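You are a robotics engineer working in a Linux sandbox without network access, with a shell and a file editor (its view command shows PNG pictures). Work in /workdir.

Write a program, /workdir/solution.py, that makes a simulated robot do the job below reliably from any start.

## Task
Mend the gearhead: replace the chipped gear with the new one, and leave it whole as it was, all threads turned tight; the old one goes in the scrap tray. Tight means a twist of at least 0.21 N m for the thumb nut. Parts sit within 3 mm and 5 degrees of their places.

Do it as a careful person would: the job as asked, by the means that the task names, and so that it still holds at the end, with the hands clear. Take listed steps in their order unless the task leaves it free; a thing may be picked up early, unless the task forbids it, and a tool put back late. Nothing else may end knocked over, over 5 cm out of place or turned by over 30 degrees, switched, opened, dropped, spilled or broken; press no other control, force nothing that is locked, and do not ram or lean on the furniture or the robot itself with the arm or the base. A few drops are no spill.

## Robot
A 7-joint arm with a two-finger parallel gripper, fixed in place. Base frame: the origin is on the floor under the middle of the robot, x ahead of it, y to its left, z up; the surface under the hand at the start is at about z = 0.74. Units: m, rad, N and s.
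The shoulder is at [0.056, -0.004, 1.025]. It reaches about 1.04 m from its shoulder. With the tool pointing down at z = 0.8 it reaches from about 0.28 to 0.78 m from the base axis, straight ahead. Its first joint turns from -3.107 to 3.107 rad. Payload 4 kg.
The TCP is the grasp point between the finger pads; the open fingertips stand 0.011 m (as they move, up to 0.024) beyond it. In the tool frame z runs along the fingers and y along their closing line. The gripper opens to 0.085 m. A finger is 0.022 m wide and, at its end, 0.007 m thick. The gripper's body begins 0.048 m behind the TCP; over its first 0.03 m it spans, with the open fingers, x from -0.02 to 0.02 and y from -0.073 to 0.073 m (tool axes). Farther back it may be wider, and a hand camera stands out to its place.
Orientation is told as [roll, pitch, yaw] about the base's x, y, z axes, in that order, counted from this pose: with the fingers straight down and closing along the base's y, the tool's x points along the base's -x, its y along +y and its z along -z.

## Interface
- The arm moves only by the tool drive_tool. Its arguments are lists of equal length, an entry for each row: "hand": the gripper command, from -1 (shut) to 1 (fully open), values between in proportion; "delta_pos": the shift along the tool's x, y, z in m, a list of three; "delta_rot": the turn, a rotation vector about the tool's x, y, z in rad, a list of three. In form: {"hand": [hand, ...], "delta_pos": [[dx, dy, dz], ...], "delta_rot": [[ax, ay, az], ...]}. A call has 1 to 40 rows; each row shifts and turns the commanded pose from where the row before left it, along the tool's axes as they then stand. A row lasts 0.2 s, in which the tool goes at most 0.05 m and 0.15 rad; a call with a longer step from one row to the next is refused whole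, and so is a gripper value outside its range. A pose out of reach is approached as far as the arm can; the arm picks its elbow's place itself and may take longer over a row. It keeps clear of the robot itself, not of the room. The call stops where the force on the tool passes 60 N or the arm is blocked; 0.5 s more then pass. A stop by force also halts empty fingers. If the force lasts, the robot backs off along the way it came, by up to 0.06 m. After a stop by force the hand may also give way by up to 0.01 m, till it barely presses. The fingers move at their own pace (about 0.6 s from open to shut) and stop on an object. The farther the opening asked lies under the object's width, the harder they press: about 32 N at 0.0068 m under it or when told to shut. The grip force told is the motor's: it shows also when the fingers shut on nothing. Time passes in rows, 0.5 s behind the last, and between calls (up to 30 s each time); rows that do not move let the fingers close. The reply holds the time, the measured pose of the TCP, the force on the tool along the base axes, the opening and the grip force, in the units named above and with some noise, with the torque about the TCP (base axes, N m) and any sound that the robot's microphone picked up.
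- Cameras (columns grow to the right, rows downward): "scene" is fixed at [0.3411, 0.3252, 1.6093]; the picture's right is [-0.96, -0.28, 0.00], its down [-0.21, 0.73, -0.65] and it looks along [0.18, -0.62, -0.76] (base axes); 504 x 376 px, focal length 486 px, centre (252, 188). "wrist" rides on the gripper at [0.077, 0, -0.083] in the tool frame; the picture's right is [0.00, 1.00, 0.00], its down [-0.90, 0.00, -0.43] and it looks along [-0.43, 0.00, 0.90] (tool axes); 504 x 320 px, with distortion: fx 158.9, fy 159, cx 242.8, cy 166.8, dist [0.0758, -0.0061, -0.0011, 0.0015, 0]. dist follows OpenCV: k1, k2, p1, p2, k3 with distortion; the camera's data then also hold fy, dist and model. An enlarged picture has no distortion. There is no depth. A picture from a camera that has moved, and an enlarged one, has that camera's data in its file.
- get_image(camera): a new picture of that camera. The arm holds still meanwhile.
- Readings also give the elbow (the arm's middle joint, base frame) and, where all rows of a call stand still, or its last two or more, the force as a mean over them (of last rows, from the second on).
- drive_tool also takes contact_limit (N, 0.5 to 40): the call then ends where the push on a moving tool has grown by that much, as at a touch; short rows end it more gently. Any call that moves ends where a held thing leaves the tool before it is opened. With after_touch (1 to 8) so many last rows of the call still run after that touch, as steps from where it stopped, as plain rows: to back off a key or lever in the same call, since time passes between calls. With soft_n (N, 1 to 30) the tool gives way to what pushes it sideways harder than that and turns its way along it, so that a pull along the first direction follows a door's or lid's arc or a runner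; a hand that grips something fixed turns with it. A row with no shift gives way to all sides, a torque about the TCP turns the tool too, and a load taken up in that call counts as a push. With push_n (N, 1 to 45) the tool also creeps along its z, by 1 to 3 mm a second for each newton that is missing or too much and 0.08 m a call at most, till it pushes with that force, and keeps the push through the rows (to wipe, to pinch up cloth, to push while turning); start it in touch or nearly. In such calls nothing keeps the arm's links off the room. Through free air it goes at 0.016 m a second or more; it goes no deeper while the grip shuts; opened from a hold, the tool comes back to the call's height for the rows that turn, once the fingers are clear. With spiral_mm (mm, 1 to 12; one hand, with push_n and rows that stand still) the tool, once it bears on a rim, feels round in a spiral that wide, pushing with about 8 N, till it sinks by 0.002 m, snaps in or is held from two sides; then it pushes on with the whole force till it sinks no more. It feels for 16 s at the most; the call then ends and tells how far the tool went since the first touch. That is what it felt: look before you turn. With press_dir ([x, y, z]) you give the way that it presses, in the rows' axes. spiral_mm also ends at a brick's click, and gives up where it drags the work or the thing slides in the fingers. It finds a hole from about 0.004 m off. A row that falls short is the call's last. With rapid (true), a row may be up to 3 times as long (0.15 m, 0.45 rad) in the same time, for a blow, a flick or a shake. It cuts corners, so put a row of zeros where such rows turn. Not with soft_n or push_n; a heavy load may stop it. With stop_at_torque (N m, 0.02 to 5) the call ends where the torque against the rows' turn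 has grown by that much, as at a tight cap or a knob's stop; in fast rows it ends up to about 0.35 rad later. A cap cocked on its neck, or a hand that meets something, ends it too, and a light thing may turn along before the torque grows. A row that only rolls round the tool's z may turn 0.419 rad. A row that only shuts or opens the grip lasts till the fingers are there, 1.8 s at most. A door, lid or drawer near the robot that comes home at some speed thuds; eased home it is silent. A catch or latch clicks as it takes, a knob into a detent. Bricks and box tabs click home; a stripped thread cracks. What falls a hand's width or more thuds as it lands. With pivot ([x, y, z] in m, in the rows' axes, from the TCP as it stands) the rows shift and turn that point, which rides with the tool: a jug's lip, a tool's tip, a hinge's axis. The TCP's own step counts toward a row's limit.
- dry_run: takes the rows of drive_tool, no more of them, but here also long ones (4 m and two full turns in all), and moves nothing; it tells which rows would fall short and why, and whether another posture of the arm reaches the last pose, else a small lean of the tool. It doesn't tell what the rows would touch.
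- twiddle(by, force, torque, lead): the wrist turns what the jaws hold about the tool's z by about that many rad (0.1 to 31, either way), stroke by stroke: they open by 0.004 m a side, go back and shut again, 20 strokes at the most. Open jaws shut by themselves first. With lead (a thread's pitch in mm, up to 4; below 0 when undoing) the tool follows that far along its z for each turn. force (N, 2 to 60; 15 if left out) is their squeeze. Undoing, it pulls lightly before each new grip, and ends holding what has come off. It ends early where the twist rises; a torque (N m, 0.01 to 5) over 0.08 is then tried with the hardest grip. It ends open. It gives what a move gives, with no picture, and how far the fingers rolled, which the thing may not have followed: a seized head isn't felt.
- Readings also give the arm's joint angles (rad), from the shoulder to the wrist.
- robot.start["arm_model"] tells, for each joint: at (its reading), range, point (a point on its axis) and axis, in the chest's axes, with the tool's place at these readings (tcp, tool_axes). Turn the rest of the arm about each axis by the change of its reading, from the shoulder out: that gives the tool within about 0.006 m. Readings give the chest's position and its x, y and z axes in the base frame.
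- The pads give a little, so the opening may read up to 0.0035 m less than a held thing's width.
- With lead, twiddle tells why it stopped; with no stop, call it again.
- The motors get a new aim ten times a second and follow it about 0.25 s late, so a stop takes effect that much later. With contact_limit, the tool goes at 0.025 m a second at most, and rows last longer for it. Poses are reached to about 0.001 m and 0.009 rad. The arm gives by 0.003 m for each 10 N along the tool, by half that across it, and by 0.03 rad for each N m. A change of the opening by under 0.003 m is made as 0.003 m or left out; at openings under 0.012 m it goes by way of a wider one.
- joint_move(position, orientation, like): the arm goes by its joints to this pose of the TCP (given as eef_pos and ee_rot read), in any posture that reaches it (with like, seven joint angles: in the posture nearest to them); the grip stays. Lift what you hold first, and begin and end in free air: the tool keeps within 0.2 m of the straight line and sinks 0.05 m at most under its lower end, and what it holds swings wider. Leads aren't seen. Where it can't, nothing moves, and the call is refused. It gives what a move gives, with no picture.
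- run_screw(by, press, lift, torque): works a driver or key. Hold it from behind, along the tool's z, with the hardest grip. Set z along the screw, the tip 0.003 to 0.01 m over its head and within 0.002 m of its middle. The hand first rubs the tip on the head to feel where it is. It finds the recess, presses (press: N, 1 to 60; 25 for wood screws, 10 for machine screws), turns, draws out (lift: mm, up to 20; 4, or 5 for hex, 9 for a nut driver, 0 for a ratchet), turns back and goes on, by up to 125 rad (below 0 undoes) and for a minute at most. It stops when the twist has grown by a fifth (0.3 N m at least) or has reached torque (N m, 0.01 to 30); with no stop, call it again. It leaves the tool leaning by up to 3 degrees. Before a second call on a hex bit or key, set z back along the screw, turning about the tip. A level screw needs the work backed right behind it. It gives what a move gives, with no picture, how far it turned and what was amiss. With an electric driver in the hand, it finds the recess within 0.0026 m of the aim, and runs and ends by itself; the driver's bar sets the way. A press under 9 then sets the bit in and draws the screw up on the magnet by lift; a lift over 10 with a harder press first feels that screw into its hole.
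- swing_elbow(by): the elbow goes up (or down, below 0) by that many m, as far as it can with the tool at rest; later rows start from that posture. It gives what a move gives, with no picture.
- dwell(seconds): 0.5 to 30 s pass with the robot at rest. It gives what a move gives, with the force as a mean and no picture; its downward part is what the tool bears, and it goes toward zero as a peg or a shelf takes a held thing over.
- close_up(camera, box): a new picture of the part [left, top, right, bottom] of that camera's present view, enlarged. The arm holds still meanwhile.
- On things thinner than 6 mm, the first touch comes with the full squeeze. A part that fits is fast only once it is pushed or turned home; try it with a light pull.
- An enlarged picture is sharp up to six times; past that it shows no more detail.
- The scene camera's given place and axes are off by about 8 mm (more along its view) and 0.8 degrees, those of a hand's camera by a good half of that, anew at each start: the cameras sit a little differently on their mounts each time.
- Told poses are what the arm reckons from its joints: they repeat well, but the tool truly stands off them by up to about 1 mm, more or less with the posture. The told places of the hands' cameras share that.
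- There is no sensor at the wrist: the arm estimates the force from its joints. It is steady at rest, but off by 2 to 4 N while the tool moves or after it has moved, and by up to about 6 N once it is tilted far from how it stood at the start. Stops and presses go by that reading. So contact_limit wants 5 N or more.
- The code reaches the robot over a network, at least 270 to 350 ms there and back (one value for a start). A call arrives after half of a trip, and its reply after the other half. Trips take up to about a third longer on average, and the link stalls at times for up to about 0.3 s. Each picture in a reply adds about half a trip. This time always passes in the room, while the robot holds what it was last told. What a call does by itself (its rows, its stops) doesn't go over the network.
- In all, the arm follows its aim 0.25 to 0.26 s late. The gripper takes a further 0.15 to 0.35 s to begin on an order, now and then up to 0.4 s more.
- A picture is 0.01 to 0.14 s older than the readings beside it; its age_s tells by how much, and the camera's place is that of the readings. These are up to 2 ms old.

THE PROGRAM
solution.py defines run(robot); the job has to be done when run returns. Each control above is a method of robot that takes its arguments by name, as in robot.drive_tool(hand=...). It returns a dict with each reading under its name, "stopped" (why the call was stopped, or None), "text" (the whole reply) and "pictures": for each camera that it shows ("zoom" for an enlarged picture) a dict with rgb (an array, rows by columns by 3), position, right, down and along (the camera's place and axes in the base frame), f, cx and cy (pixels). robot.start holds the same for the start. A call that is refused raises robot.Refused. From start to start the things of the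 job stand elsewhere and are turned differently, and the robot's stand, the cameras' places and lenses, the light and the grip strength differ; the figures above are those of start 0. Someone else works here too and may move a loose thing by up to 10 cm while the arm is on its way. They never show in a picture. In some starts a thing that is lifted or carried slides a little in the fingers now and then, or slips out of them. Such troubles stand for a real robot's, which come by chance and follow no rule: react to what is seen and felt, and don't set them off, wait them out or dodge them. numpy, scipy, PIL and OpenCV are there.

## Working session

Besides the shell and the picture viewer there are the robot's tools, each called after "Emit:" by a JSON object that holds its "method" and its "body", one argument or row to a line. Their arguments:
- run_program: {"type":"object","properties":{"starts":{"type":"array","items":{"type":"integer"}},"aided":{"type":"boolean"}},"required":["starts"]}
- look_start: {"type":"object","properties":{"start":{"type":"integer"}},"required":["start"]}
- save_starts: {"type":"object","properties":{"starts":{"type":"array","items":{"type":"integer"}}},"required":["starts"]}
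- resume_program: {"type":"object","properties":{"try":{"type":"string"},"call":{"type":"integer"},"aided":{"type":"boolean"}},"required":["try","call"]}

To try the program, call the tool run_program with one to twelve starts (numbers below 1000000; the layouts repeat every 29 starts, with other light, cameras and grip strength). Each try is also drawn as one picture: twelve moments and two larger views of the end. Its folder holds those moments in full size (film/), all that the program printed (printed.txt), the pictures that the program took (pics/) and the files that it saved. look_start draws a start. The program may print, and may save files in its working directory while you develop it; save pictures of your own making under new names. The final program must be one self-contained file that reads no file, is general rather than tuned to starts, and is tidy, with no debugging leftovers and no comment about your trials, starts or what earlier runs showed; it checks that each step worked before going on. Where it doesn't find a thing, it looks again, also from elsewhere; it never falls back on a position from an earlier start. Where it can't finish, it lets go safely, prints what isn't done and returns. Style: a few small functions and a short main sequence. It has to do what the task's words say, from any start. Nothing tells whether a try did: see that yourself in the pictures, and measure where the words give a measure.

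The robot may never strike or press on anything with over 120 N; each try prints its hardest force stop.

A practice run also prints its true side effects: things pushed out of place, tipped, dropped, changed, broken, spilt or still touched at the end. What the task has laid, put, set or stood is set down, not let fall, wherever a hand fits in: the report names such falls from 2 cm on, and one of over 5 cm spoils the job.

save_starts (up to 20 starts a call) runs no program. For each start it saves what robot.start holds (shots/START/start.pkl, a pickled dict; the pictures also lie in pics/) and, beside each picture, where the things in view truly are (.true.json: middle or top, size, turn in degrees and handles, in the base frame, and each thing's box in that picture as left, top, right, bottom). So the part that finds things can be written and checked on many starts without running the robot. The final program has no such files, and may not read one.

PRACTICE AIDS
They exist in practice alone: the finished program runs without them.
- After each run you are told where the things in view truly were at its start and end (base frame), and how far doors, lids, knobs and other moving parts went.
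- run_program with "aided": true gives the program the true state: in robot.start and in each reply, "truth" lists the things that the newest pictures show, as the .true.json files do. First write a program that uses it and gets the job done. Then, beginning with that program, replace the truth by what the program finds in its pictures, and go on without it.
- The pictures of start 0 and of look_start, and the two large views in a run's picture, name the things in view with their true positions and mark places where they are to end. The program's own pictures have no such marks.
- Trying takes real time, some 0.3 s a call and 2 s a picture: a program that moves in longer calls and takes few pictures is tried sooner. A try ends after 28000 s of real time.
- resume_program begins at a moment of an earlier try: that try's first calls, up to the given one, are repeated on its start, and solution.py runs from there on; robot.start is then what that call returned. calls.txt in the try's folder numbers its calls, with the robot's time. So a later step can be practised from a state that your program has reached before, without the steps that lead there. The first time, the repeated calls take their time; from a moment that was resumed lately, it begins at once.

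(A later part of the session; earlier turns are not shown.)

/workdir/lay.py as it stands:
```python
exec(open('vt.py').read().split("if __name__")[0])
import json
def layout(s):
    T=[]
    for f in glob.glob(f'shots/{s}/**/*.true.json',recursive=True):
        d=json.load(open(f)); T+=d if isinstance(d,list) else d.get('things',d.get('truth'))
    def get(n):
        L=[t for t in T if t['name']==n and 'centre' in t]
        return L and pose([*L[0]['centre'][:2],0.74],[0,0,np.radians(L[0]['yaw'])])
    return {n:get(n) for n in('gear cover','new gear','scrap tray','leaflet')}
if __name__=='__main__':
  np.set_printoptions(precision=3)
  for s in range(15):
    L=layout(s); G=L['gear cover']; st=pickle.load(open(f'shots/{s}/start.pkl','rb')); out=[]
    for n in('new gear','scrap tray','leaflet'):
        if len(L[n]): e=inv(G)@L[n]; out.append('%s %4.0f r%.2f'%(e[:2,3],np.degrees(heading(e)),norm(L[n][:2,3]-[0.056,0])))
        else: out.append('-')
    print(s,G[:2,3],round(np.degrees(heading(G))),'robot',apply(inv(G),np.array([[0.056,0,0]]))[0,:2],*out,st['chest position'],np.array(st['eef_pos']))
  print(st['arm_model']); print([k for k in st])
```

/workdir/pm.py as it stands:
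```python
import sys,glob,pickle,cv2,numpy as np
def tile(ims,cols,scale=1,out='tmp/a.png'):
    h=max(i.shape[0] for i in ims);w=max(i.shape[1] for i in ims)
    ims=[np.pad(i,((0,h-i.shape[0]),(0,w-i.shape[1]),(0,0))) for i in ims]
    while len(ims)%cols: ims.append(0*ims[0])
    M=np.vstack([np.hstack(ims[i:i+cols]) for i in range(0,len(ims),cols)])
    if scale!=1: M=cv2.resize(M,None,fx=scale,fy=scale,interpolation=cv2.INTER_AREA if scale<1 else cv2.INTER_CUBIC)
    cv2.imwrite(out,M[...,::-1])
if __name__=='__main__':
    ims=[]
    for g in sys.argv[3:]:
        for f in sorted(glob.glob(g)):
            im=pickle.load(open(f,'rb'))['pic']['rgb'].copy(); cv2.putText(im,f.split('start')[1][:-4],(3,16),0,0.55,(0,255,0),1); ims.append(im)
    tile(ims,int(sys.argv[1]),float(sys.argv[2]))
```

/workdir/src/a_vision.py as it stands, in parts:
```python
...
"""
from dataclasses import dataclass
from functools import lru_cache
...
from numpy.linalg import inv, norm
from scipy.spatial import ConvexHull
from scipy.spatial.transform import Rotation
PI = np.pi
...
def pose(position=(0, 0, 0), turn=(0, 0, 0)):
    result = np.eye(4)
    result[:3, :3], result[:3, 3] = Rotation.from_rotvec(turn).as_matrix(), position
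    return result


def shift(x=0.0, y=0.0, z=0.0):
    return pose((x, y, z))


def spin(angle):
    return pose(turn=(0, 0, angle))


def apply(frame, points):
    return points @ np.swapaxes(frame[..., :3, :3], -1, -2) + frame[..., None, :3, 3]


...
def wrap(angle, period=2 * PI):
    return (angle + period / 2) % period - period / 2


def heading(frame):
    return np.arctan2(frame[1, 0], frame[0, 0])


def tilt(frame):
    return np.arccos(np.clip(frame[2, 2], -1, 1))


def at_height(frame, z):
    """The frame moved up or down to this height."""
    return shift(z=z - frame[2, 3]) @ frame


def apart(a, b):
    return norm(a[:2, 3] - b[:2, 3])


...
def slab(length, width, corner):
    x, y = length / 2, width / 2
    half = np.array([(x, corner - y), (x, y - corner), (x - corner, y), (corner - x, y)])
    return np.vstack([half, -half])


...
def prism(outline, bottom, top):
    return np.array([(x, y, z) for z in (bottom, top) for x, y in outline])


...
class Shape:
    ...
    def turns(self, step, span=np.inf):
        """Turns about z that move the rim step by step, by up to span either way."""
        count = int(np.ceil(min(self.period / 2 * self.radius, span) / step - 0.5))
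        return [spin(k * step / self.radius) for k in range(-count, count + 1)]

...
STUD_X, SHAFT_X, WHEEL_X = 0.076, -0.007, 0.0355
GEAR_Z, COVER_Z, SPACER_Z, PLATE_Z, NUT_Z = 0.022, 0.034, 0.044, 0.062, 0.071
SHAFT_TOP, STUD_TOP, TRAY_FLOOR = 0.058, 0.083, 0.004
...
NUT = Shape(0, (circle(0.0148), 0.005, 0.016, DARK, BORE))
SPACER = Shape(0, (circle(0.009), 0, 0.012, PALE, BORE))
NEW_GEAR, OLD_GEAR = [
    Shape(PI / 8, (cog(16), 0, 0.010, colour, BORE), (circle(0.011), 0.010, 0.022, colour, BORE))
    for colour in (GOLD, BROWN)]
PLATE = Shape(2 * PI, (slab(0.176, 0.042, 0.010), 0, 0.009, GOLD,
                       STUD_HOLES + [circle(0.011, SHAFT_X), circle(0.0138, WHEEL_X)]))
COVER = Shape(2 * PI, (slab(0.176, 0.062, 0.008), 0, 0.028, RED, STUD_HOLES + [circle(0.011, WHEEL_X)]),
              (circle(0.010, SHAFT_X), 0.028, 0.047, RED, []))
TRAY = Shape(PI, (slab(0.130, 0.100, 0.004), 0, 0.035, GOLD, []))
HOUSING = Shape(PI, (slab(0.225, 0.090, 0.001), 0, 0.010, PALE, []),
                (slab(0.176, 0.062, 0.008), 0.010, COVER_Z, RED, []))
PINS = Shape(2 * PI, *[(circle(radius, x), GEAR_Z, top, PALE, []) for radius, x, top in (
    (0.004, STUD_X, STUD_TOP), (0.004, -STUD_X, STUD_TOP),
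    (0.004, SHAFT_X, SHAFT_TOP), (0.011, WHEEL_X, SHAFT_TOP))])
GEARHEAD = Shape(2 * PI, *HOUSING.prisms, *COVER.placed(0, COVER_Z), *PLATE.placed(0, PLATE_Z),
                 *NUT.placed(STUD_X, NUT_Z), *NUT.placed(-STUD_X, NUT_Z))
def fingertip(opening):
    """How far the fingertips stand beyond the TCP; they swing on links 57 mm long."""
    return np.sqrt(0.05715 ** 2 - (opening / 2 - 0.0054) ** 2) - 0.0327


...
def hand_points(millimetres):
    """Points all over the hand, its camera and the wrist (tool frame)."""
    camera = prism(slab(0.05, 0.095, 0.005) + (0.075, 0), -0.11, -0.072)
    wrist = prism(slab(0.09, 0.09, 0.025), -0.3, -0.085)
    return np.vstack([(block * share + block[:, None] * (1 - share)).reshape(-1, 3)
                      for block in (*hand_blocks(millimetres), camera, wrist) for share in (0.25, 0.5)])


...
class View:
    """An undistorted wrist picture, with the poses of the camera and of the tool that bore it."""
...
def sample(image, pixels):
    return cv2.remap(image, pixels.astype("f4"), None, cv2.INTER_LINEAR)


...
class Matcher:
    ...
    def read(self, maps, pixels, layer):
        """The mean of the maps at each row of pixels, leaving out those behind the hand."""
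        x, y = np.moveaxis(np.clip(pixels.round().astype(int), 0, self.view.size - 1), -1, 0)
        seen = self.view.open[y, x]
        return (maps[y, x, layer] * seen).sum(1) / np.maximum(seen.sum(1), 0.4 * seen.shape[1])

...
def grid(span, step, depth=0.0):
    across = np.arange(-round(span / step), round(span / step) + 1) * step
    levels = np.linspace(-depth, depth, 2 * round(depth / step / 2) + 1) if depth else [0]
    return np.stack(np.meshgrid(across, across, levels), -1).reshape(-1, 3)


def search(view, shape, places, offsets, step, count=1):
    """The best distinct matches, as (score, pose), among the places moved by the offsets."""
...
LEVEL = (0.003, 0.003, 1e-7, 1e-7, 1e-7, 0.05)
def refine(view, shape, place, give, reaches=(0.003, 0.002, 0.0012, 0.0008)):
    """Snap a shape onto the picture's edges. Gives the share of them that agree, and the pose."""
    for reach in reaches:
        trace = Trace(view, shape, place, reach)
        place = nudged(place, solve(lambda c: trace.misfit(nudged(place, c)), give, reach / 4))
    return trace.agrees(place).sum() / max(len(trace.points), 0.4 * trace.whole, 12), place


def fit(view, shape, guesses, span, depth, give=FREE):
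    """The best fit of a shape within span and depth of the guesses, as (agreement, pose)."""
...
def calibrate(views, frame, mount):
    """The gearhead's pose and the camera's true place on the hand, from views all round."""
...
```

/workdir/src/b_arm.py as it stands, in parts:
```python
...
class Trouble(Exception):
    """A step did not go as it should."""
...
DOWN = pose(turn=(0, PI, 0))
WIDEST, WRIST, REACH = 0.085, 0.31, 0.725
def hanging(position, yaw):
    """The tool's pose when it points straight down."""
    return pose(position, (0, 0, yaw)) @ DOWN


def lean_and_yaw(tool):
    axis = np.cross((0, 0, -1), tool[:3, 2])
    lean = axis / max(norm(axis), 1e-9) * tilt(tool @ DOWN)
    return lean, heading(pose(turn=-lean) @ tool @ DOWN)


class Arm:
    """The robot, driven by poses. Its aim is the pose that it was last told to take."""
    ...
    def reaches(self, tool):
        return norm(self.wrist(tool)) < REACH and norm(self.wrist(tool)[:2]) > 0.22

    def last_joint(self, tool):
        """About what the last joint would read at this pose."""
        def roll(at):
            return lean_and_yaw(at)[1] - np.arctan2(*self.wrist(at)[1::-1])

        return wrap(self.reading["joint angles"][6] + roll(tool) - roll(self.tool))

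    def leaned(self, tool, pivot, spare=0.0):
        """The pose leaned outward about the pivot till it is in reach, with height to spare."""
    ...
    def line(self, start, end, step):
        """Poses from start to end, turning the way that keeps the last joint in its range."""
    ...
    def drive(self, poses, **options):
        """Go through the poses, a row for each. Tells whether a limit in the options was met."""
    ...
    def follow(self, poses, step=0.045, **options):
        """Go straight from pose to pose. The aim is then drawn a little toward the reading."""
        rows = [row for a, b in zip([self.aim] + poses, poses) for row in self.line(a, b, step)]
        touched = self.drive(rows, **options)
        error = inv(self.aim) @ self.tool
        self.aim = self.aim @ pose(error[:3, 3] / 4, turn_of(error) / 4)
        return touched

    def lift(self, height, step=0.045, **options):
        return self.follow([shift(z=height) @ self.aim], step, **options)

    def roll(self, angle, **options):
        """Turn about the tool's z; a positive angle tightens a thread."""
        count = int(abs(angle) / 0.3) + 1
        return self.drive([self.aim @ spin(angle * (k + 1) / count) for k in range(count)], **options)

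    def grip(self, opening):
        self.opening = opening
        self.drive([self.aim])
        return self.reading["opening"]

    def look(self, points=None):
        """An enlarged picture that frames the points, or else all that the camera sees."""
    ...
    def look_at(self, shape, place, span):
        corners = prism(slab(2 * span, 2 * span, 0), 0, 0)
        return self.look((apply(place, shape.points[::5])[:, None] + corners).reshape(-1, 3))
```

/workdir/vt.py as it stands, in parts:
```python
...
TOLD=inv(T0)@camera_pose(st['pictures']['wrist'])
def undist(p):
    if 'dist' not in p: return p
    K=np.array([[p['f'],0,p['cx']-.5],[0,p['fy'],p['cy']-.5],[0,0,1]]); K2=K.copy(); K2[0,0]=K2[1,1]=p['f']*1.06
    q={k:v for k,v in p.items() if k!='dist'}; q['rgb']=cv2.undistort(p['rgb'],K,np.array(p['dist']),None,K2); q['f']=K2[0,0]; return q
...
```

View /workdir/tmp/a.png

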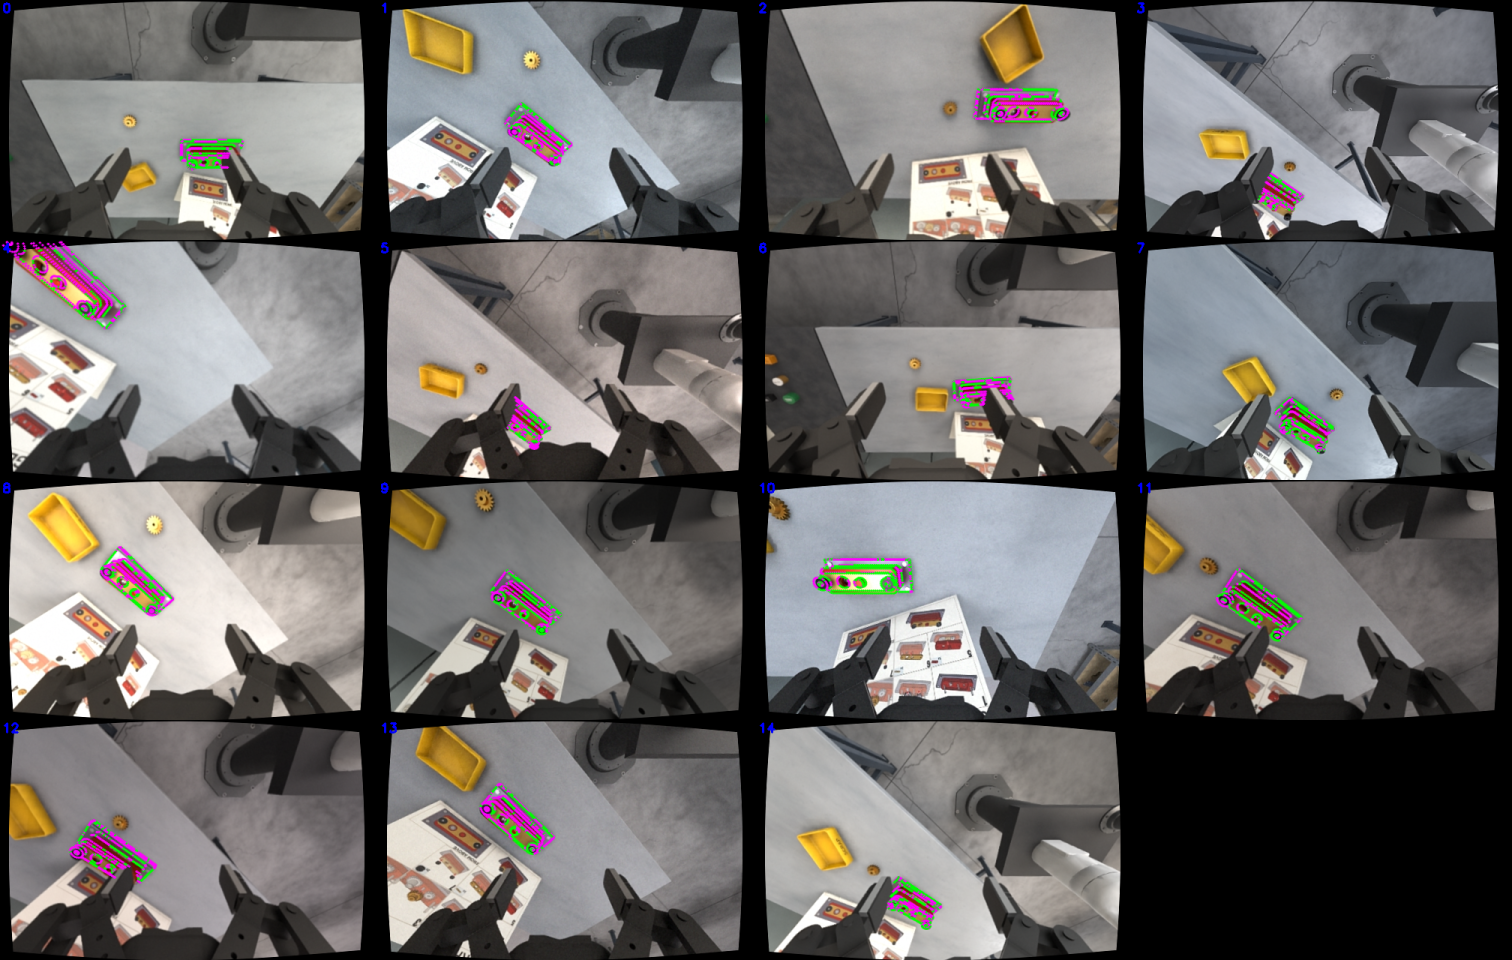

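```bash
cd /workdir; cat > src/c_bench.py <<'EOF'


# ---------------------------------------------------------------- knowing the bench

TABLE_Z, HIGH = 0.74, 0.32
LEAFLET_Y, LEAFLET_SLOPE, LEAFLET_TOP = 0.07, 1.4, 0.27
CELL = 0.003
AXIS = np.arange(-250, 251) * CELL
GROUND = np.stack([*np.meshgrid(AXIS, AXIS), np.zeros((len(AXIS),) * 2)], -1)


@dataclass(eq=False)
class Thing:
    name: str
    shape: Shape
    sure: float                 # the share of its edges that must agree with a picture
    width: float = 0.0          # where the pads take it
    tips: float = 0.0           # the height of the fingertips over its foot
    place: np.ndarray = None    # where it was last
    seat: np.ndarray = None     # its place in the gearhead

    @property
    def opening(self):
        return min(self.width + 0.02, WIDEST)

    def seated(self, above=0.003):
        """Whether it is on its pins, and no higher than that over its seat."""
        offset = inv(self.seat) @ self.place
        square = self.shape.radius < 0.05 or abs(heading(offset)) < 0.05
        return square and tilt(offset) < 0.15 and norm(offset[:2, 3]) < 0.003 and offset[2, 3] < above


def gearhead_guesses(arm):
    """Rough poses of the gearhead, as seen from here and then from all round."""
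    height = TABLE_Z + HIGH
    yield_from = [at_height(arm.aim, max(height, arm.aim[2, 3]))]
    yield_from += [spin(a) @ hanging((0.5, 0, height), PI / 2) for a in (-0.8, 0, 0.8, -1.6, 1.6)]
    for viewpoint in yield_from:
        arm.follow([viewpoint])
        view = arm.look()
        middle = shift(*viewpoint[:2, 3], TABLE_Z)
        places = [middle @ turn for turn in GEARHEAD.turns(0.01)]
        yield from (place for _, place in search(view, GEARHEAD, places, grid(0.5, 0.01), 0.01, 2))


def viewpoint(arm, place, yaw):
    """A pose high over a place on the table, or as near to that as is easy to reach."""
    way = place[:2, 3] - arm.shoulder[:2]
    spot = arm.shoulder[:2] + way * np.clip(norm(way), 0.33, 0.6) / norm(way)
    return hanging((*spot, TABLE_Z + HIGH), yaw)


def find_gearhead(arm):
    for guess in gearhead_guesses(arm):
        arm.follow([viewpoint(arm, guess, np.arctan2(guess[1, 3], guess[0, 3]) + PI / 2)])
        view = arm.look_at(GEARHEAD, guess, 0.035)
        agreement, frame = fit(view, GEARHEAD, [guess, guess @ spin(PI)], 0.03, 0.012)
        if agreement > 0.6:
            return pose((*frame[:2, 3], TABLE_Z), (0, 0, heading(frame)))
    raise Trouble("the gearhead was not found")


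def measure_gearhead(arm, frame):
    """Look at the gearhead from all round and touch it, which also calibrates the camera."""
    views = []
    for x, z, yaw in ((-0.09, 0.17, 0), (0.07, 0.16, 0), (0, 0.15, -0.8), (0, 0.15, PI / 2), (0, 0.15, PI)):
        tool = frame @ hanging((x, -0.01, z), PI + yaw)
        arm.follow([arm.leaned(tool, tool[:3, 3])])
        views.append(arm.look_at(GEARHEAD, frame, 0.005))
    agreement, frame, mount = calibrate(views, frame, arm.mount)
    if agreement < 0.5:
        raise Trouble("the gearhead could not be measured")
    touch = frame @ hanging((-0.04, 0, NUT_Z + fingertip(0)), PI)
    arm.opening = 0
    arm.follow([shift(z=0.05) @ touch, shift(z=0.012) @ touch])
    touched = arm.lift(-0.024, 0.0015, contact_limit=7)
    error = arm.tool[2, 3] - touch[2, 3] if touched else 0
    arm.mount = shift(z=-error) @ mount
    arm.lift(0.05)
    return shift(z=error) @ frame


class Bench:
    """Where things are, in and around the gearhead, and how to get about among them."""

    def __init__(self, arm, things):
        self.arm, self.things = arm, things
        self.frame = measure_gearhead(arm, find_gearhead(arm))
        self.table, self.yaw = self.frame[2, 3], heading(self.frame) + PI
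        self.held = self.in_hand = self.bare = None

    def local(self, place):
        return (inv(self.frame) @ place)[:3, 3]

    def on_gearhead(self, place):
        return (np.abs(self.local(place)[:2]) < (0.11, 0.045)).all()

    def cells(self, points):
        local = apply(inv(self.frame), points)[..., :2]
        return np.clip(((local - AXIS[0]) / CELL).round().astype("i4"), 0, len(AXIS) - 1)

    def relief(self, margin, without=None):
        """A map of how high things stand, each grown by the margin. The leaflet is at the back."""
        heights = self.table + np.clip((GROUND[..., 1] - LEAFLET_Y) * LEAFLET_SLOPE, 0, LEAFLET_TOP)
        known = [(thing.shape, thing.place) for thing in self.things
                 if thing.place is not None and thing not in (without, self.held)]
        known += [(HOUSING, self.frame), (PINS, self.frame)]
        blocks = [apply(place, block) for shape, place in known for block in shape.blocks]
        for block in sorted(blocks, key=lambda corners: corners[:, 2].max()):
            cv2.fillConvexPoly(heights, cv2.convexHull(self.cells(block)), block[:, 2].max())
        return cv2.dilate(heights, np.ones((2 * round(margin / CELL) + 1,) * 2, np.uint8))

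    def overlap(self, relief, points):
        """How far the points would have to rise to be clear."""
        x, y = self.cells(points).T
        return (relief[y, x] - points[:, 2]).max()

    def easiest(self, tools, opening, without=None):
        """Of these poses of the tool, the one that is clear, in reach and nearest the usual one."""
        relief, points = self.relief(0.003, without), hand_points(round(opening * 1000))

        def cost(tool):
            lean, yaw = lean_and_yaw(tool)
            awkward = not self.arm.reaches(tool) or abs(self.arm.last_joint(tool)) > 2.7
            return (500 * max(self.overlap(relief, apply(tool, points)), 0) + 30 * awkward
                    + 3 * norm(lean) + 0.3 * abs(wrap(yaw - self.yaw)))

        return min(tools, key=cost)

    def travel(self, *targets):
        """Go through the targets, keeping the hand and its load as far above them as it takes."""
        arm, held = self.arm, self.held
        points = hand_points(round(arm.reading["opening"] * 1000))
        step, margin, least = (0.02, 0.012, 0.026) if held else (0.045, 0.022, 0.058)
        load = apply(self.in_hand, held.shape.points) if held else hand_points(round(arm.opening * 1000))
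        points = np.vstack([points, load])
        relief = np.maximum(self.relief(0.012) + margin, self.table + least)
        way = [arm.aim] + [at for a, b in zip((arm.aim,) + targets, targets) for at in arm.line(a, b, 0.019)]
        clear = np.array([at[2, 3] + self.overlap(relief, apply(at, points)) for at in way])
        heights = np.maximum(maximum_filter1d(clear, 3), [at[2, 3] for at in way])
        heights = np.minimum(np.maximum.accumulate(heights), np.maximum.accumulate(heights[::-1])[::-1])
        rise = heights[0] - arm.aim[2, 3]
        if rise > 0.003 and arm.lift(rise, 0.01, **({"contact_limit": 20} if held else {})):
            raise Trouble("it caught on something as it was lifted")
        way = [at_height(at, z) for at, z in zip(way, heights)]
        arm.follow(way[1:] if held else way[2:-1:2] + way[-1:], step)

    def survey(self):
        """Map the plain table round the gearhead."""
        self.travel(viewpoint(self.arm, self.frame @ shift(-0.1, -0.06), self.yaw + PI / 2))
        self.bare = bare_table(self.arm.look(), apply(self.frame, GROUND))

    def free_spots(self, part):
        """Places on the plain table with room for a part and the fingers, the nearest first."""
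        length = part.shape.radius + 0.022 if part.shape.radius > 0.05 else 0.04
        room = np.ones((int((part.opening + 0.04) / CELL), int(2 * length / CELL)), np.uint8)
        empty = self.bare & (self.relief(0) < self.table + 0.001)
        spots = GROUND[::5, ::5][cv2.erode(empty.astype(np.uint8), room)[::5, ::5] > 0]
        reach = norm((apply(self.frame, spots) - self.arm.shoulder)[:, :2], axis=1)
        spots = spots[(reach > 0.32) & (reach < 0.66)]
        distance = norm(spots[:, :2] - (self.local(part.seat)[0], -0.1), axis=1)
        return [self.frame @ shift(*spot) for spot in spots[distance.argsort()]]

    def observe(self, thing, guesses, span=0.012):
        """A thing's pose near the guesses, in an enlarged picture from here, or None."""
        view = self.arm.look_at(thing.shape, guesses[0], span)
        agreement, place = fit(view, thing.shape, guesses, span, 0.007)
        levels = [self.table] if not self.on_gearhead(place) else []
        levels += [thing.seat[2, 3]] if thing.seat is not None else []
        for level in levels:
            if tilt(place) < 0.08 and abs(place[2, 3] - level) < 0.003:
                flat = pose((*place[:2, 3], level), (0, 0, heading(place)))
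                place = refine(view, thing.shape, flat, LEVEL)[1]
        sunk = place[2, 3] < self.table + (0.016 if self.on_gearhead(place) else -0.008)
        twin = any(other is not thing and other.shape is thing.shape and other.place is not None
                   and apart(other.place, place) < 0.01 for other in self.things)
        return place if agreement > thing.sure and not sunk and not twin else None

    def inspect(self, thing, guess):
        """Go close to where a thing should be, and note its place if it is there."""
        thing.place, self.arm.opening = guess, WIDEST
        yaw = lean_and_yaw(self.grip_on(thing))[1] if thing.width else self.yaw
        top = apply(guess, thing.shape.points)[:, 2].max()
        tool = hanging((*guess[:2, 3], top + 0.055 + 0.3 * thing.shape.radius), yaw)
        self.travel(self.arm.leaned(tool, guess[:3, 3], 0.03))
        thing.place = self.observe(thing, [guess])
        return thing.place is not None

    def locate(self, thing):
        """Find a thing: where it was, or else on the table, beginning nearby."""
        last = self.frame @ shift(0.2, -0.1) if thing.place is None else thing.place
        if thing.place is not None and self.inspect(thing, last):
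            return
        areas = [self.frame @ shift(x, y) for x in np.arange(-2, 3) * 0.2 for y in (-0.1, 0.1)]
        areas = [at_height(shift(*last[:3, 3]), self.table)] + sorted(areas, key=lambda a: apart(a, last))
        for yaw in (self.yaw, self.yaw + PI / 2):
            for area in areas:
                self.travel(viewpoint(self.arm, area, yaw))
                for guess in self.guesses(thing, area):
                    place = self.observe(thing, [guess, guess @ spin(PI)])
                    if place is not None and self.inspect(thing, place):
                        return
        raise Trouble(f"the {thing.name} was not found")

    def guesses(self, thing, area):
        view = self.arm.look(apply(area, prism(slab(0.3, 0.3, 0), 0, 0)))
        step = 0.003 if thing.shape.radius < 0.03 else 0.006
        places = [area @ turn for turn in thing.shape.turns(step)]
        return [place for score, place in search(view, thing.shape, places, grid(0.13, step), step, 3)
                if score > 0.25]

    def grip_on(self, part):
        """The best pose of the tool for taking a part where it lies."""
        long, tools = part.shape.radius > 0.05, []
        for yaw in np.arange(0, 2 * PI, PI if long else PI / 12):
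            tips = part.place @ shift(z=part.tips)
            tool = self.arm.leaned(tips @ hanging((0, 0, fingertip(part.width)), yaw), tips[:3, 3], 0.05)
            askew = inv(part.place) @ tool @ DOWN
            if abs(askew[2, 1]) < 0.05:
                tools.append(shift(z=0.011 * np.sin(tilt(askew))) @ tool)
        if not tools:
            raise Trouble("it lies out of reach")
        return self.easiest(tools, part.opening, part)
EOF
cat > src/d_job.py <<'EOF'


# ---------------------------------------------------------------- handling

ATTEMPTS = 5
PITCH, THREAD, STROKE, TORQUE = 0.00125, 0.007, 4.2, 0.35


def pick(bench, part):
    """Shut the fingers on a part, and see how it sits in them."""
    arm, tool = bench.arm, bench.grip_on(part)
    arm.opening = part.opening
    bench.travel(tool @ shift(z=-0.02))
    if arm.follow([tool @ shift(z=-0.02), tool], 0.005, contact_limit=9):
        raise Trouble("the fingers met something on the way to it")
    clasp(bench, part)
    place = bench.observe(part, [part.place])
    if place is None:
        raise Trouble("it is not in the fingers as it should be")
    bench.held, bench.in_hand = part, inv(arm.tool) @ place


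def clasp(bench, part):
    if abs(bench.arm.grip(0) - part.width) > 0.005:
        raise Trouble("the fingers missed it")


def check_grip(bench):
    """See whether the held part has slid in the fingers, and note how it sits now."""
    part, tool = bench.held, bench.arm.tool
    expected = tool @ bench.in_hand
    view = bench.arm.look_at(part.shape, expected, 0.01)
    agreement, place = refine(view, part.shape, expected, LEVEL)
    if agreement < part.sure or apart(place, expected) > 0.0008:
        agreement, place = fit(view, part.shape, [expected], 0.012, 0.012)
    if agreement < part.sure:
        raise Trouble("it has shifted too far in the fingers")
    bench.in_hand = inv(tool) @ place


def carry(bench, targets):
    """Bring the held part over the easiest of these places. Gives the place that it chose."""
    arm, part = bench.arm, bench.held
    tools = [arm.leaned(target @ inv(bench.in_hand), target[:3, 3], 0.05) for target in targets]
    tool = bench.easiest(tools, part.opening)
    stops = [shift(*bench.frame[:3, 1] * (-0.085 - bench.local(at)[1])) @ at
             for at in (arm.aim, tool) if bench.on_gearhead(at) and apart(arm.aim, tool) > 0.03]
    bench.travel(*stops, tool)
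    return tool @ bench.in_hand


def height_over(bench, target):
    """How high the held part's lowest point is over a target."""
    points = apply(bench.arm.tool @ bench.in_hand, bench.held.shape.points)
    return points[:, 2].min() - target[2, 3]


def lower(bench, target):
    """Lower the held part till it touches. Tells whether that is at the target's height."""
    bench.arm.lift(-height_over(bench, target) - 0.008, 0.002, contact_limit=7)
    return height_over(bench, target) < 0.0025


def release(bench):
    part, bench.held = bench.held, None
    part.place = bench.arm.tool @ bench.in_hand
    bench.arm.grip(part.opening)


def turned(part, place):
    """A place, at each of the turns that are as good as one another for this part."""
    return [place @ spin(angle) for angle in np.arange(0, 2 * PI, part.shape.period or PI / 12)]


def set_down(bench):
    """Set the held part on a free piece of the table."""
    part, tried = bench.held, []
    for spot in bench.free_spots(part):
        if len(tried) < 3 and all(apart(spot, other) > 0.08 for other in tried):
            tried.append(spot)
            carry(bench, turned(part, spot) + [spot @ spin(PI)])
            if lower(bench, spot) or lower(bench, spot):
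                return release(bench)
    raise Trouble("there is no room for it on the table")


def work_in(bench, attempt):
    """Press a part that is held up, twisting it to and fro or feeling round for its pins."""
    arm, shape = bench.arm, bench.held.shape
    twist = shape.period / 2 if shape.period < 1 else 0.0015 / shape.radius
    if attempt % 2:
        arm.drive([arm.aim] * 2, push_n=9, spiral_mm=3)
    else:
        arm.drive([arm.aim @ spin(twist * np.sin(k * PI / 8)) for k in range(17)], push_n=9)


def insert(bench, seat):
    """Put the held part over its pins and down into its seat."""
    seat = carry(bench, turned(bench.held, seat))
    for attempt in range(4):
        if attempt % 2 == 0:
            bench.travel(seat @ inv(bench.in_hand))
            check_grip(bench)
            bench.travel(seat @ inv(bench.in_hand))
            if lower(bench, seat):
                return release(bench)
        work_in(bench, attempt)
        if lower(bench, seat):
            return release(bench)
    raise Trouble("it does not go into its seat")


def take_nut(bench, nut, height, joint):
    """Grip a nut on its stud, with the wrist wound back to this angle for a stroke."""
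    arm = bench.arm
    tool = nut.seat @ hanging((0, 0, height + nut.tips + fingertip(nut.width)), 0)
    tool = tool @ spin(arm.last_joint(tool) - joint)
    if apart(arm.aim, tool) < 0.004 and arm.aim[2, 3] < tool[2, 3] + 0.015:
        arm.grip(nut.width + 0.012)
        arm.roll(arm.reading["joint angles"][6] - joint)
        arm.follow([tool])
    else:
        arm.opening = nut.opening
        bench.travel(tool)
        if arm.follow([tool], 0.005, contact_limit=9):
            raise Trouble("the fingers met something on the way to it")
    clasp(bench, nut)


def comes_off(arm):
    """Pull lightly at what the fingers hold."""
    start = arm.tool
    if arm.lift(0.009, 0.0015, contact_limit=7) or arm.tool[2, 3] < start[2, 3] + 0.005:
        arm.follow([start])
        return False
    return True


def unscrew(bench, nut):
    """Undo a nut stroke by stroke, and keep hold of it when it comes off."""
    arm, height = bench.arm, nut.place[2, 3] - nut.seat[2, 3]
    for _ in range(14):
        take_nut(bench, nut, height, -STROKE / 2)
        arm.roll(-STROKE)
        height = min(height + PITCH * STROKE / (2 * PI), THREAD)
        nut.place = nut.seat @ shift(z=height)
        in_hand = inv(arm.tool) @ nut.place
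        if height > THREAD - 0.0015 and comes_off(arm):
            bench.held, bench.in_hand = nut, in_hand
            return
    raise Trouble("it does not come off")


def screw_down(bench, nut):
    """Run a nut down its stud and tighten it. Tells whether the twist rose to the torque."""
    arm, height = bench.arm, min(nut.place[2, 3] - nut.seat[2, 3], THREAD)
    caught = False
    for _ in range(12):
        take_nut(bench, nut, height, STROKE / 2)
        if caught and height < 0.0018:
            break
        arm.lift(-0.0015)
        arm.roll(STROKE, stop_at_torque=TORQUE)
        if caught or not comes_off(arm):
            caught, height = True, height - PITCH * STROKE / (2 * PI)
        else:
            arm.lift(-0.012, 0.0015, contact_limit=7)
    proofs = 0
    for _ in range(5):
        arm.reading = arm.robot.twiddle(by=20, force=30, lead=PITCH * 1000, torque=TORQUE)
        arm.aim, arm.opening = arm.tool, nut.opening
        proofs += "rose to the torque" in (arm.reading["stopped"] or "")
        if proofs == 2:
            break
    nut.place = nut.seat
    arm.grip(nut.opening)
    return proofs == 2


def let_go(bench):
    """Empty the hand safely, whatever it was doing."""
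    arm = bench.arm
    if bench.held and arm.reading["opening"] > 0.008:
        with suppress(Trouble):
            set_down(bench)
    if bench.held and arm.reading["opening"] > 0.008:
        with suppress(Trouble):
            lower(bench, bench.frame)
            release(bench)
    if bench.held:
        part, bench.held = bench.held, None
        fallen = at_height(arm.tool @ bench.in_hand, bench.table)
        part.place = part.seat if apart(fallen, part.seat) < 0.015 else fallen
    arm.grip(min(arm.reading["opening"] + 0.012, WIDEST))
    bench.survey()


# ---------------------------------------------------------------- the job

def persist(bench, part, done, act):
    """Find a part and act on it, again and again till it is seen to be as it should."""
    for attempt in range(ATTEMPTS + 1):
        try:
            bench.locate(part)
            if done():
                return
            if attempt < ATTEMPTS:
                act()
        except Trouble as trouble:
            print(f"The {part.name}: {trouble}.")
            let_go(bench)
    raise Trouble(f"{ATTEMPTS} attempts with the {part.name} failed")


def note_seat(bench, part):
    """Take the place of a part, as it sits in the gearhead, for its seat."""
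    if not bench.inspect(part, part.seat) or not part.seated():
        part.place = part.seat
    part.seat = part.place


def take(bench, part):
    if part.shape is NUT and part.seated(THREAD + 0.004):
        unscrew(bench, part)
    else:
        pick(bench, part)


def set_aside(bench, part):
    def act():
        take(bench, part)
        set_down(bench)

    note_seat(bench, part)
    persist(bench, part, lambda: not bench.on_gearhead(part.place), act)


def scrap(bench, gear, tray):
    def done():
        bench.locate(tray)
        return (np.abs((inv(tray.place) @ gear.place)[:3, 3]) < (0.05, 0.035, 0.025)).all()

    def act():
        bench.locate(gear)
        pick(bench, gear)
        floor = tray.place @ shift(z=TRAY_FLOOR)
        carry(bench, turned(gear, floor))
        if not (lower(bench, floor) or lower(bench, floor)):
            raise Trouble("it does not reach the floor of the tray")
        release(bench)

    note_seat(bench, gear)
    persist(bench, gear, done, act)


def fit_part(bench, part):
    def act():
        pick(bench, part)
        insert(bench, part.seat)

    persist(bench, part, part.seated, act)


def fit_nut(bench, nut):
    proved = []

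    def act():
        proved.clear()
        if not nut.seated(THREAD + 0.004):
            pick(bench, nut)
            insert(bench, nut.seat @ shift(z=THREAD))
        proved.append(screw_down(bench, nut))

    persist(bench, nut, lambda: any(proved) and nut.seated(), act)


def mend(arm, to_do):
    """Do the job, striking each step off the list when it is done."""
    nuts = [Thing(f"{side} thumb nut", NUT, 0.72, 0.03, 0.003) for side in ("left", "right")]
    plate = Thing("guide plate", PLATE, 0.62, 0.042, 0.0015)
    cover = Thing("gear cover", COVER, 0.58, 0.062, 0.008)
    spacer = Thing("spacer bush", SPACER, 0.72, 0.018, 0.002)
    old = Thing("chipped gear", OLD_GEAR, 0.62, 0.021, 0.0135)
    new = Thing("new gear", NEW_GEAR, 0.68, 0.021, 0.0135)
    tray = Thing("scrap tray", TRAY, 0.55)
    bench = Bench(arm, [*nuts, plate, cover, spacer, old, new, tray])
    for part, x, z in ((nuts[0], -STUD_X, NUT_Z), (nuts[1], STUD_X, NUT_Z), (plate, 0, PLATE_Z),
                       (cover, 0, COVER_Z), (spacer, SHAFT_X, SPACER_Z), (old, SHAFT_X, GEAR_Z)):
        part.place = part.seat = bench.frame @ shift(x, 0, z)
    bench.survey()
    bench.locate(new)
    bench.locate(tray)
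    for part in (*nuts, plate, cover, spacer):
        set_aside(bench, part)
    to_do.pop(0)
    scrap(bench, old, tray)
    to_do.pop(0)
    new.seat = old.seat
    for part in (new, spacer, cover, plate):
        fit_part(bench, part)
    to_do.pop(0)
    for nut in reversed(nuts):
        fit_nut(bench, nut)
    to_do.pop(0)


def run(robot):
    arm = Arm(robot)
    to_do = ["take the gearhead apart", "put the chipped gear in the scrap tray",
             "build the gearhead up with the new gear", "tighten the thumb nuts"]
    try:
        mend(arm, to_do)
        print("The gearhead is mended.")
    except (Trouble, robot.Refused) as trouble:
        print(f"Stopped: {trouble}. Not done: {'; '.join(to_do)}.")
    with suppress(Trouble, robot.Refused):
        arm.lift(max(TABLE_Z + 0.2 - arm.aim[2, 3], 0))
EOF
python3 - <<'EOF'
s=open('/workdir/src/a_vision.py').read()
s=s.replace("from dataclasses import dataclass","from contextlib import suppress\nfrom dataclasses import dataclass").replace("from scipy.spatial import ConvexHull","from scipy.ndimage import maximum_filter1d\nfrom scipy.spatial import ConvexHull")
s+='''

def bare_table(view, ground):
    """Which points of a grid on the table show the one large stretch of plain table."""
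    pixels = view.pixels(ground)
    edges = np.sqrt(view.slopes[..., 0] + view.slopes[..., 2]) > 1.5 * view.faint
    plain = sample(cv2.erode(view.open * ~edges, np.ones((3, 3))), pixels) > 0.99
    x, y = np.indices(plain.shape) - len(plain) // 2
    core = cv2.erode(plain.astype(np.uint8), np.ones((11, 11)))
    labels = cv2.connectedComponents(core)[1]
    near = labels[(core > 0) & (np.hypot(x, y) < len(plain) / 7)]
    table = labels == np.bincount(near, minlength=1).argmax()
    return (cv2.dilate((table * core).astype(np.uint8), np.ones((11, 11))) > 0)
'''
open('/workdir/src/a_vision.py','w').write(s)
EOF
cat > bare.py <<'EOF'
exec(open('vt.py').read().split("if __name__")[0]); exec(open('src/b_arm.py').read()); exec(open('src/c_bench.py').read())
import lay
ims=[]
for s in range(15):
    st=pickle.load(open(f'shots/{s}/start.pkl','rb')); G=lay.layout(s)['gear cover']
    v=View(undist(st['pictures']['wrist']),TOLD,TOLD,0.085); v.raw=undist(st['pictures']['wrist'])['rgb']
    P=apply(G,GROUND); b=bare_table(v,P); im=sample(v.raw,v.pixels(P)); im[b]=im[b]*[0.7,1,0.7]; ims.append(im[::-1][130:380].copy())
tile(ims,3,1)
EOF
python3 bare.py
```

```text
(no output)
```

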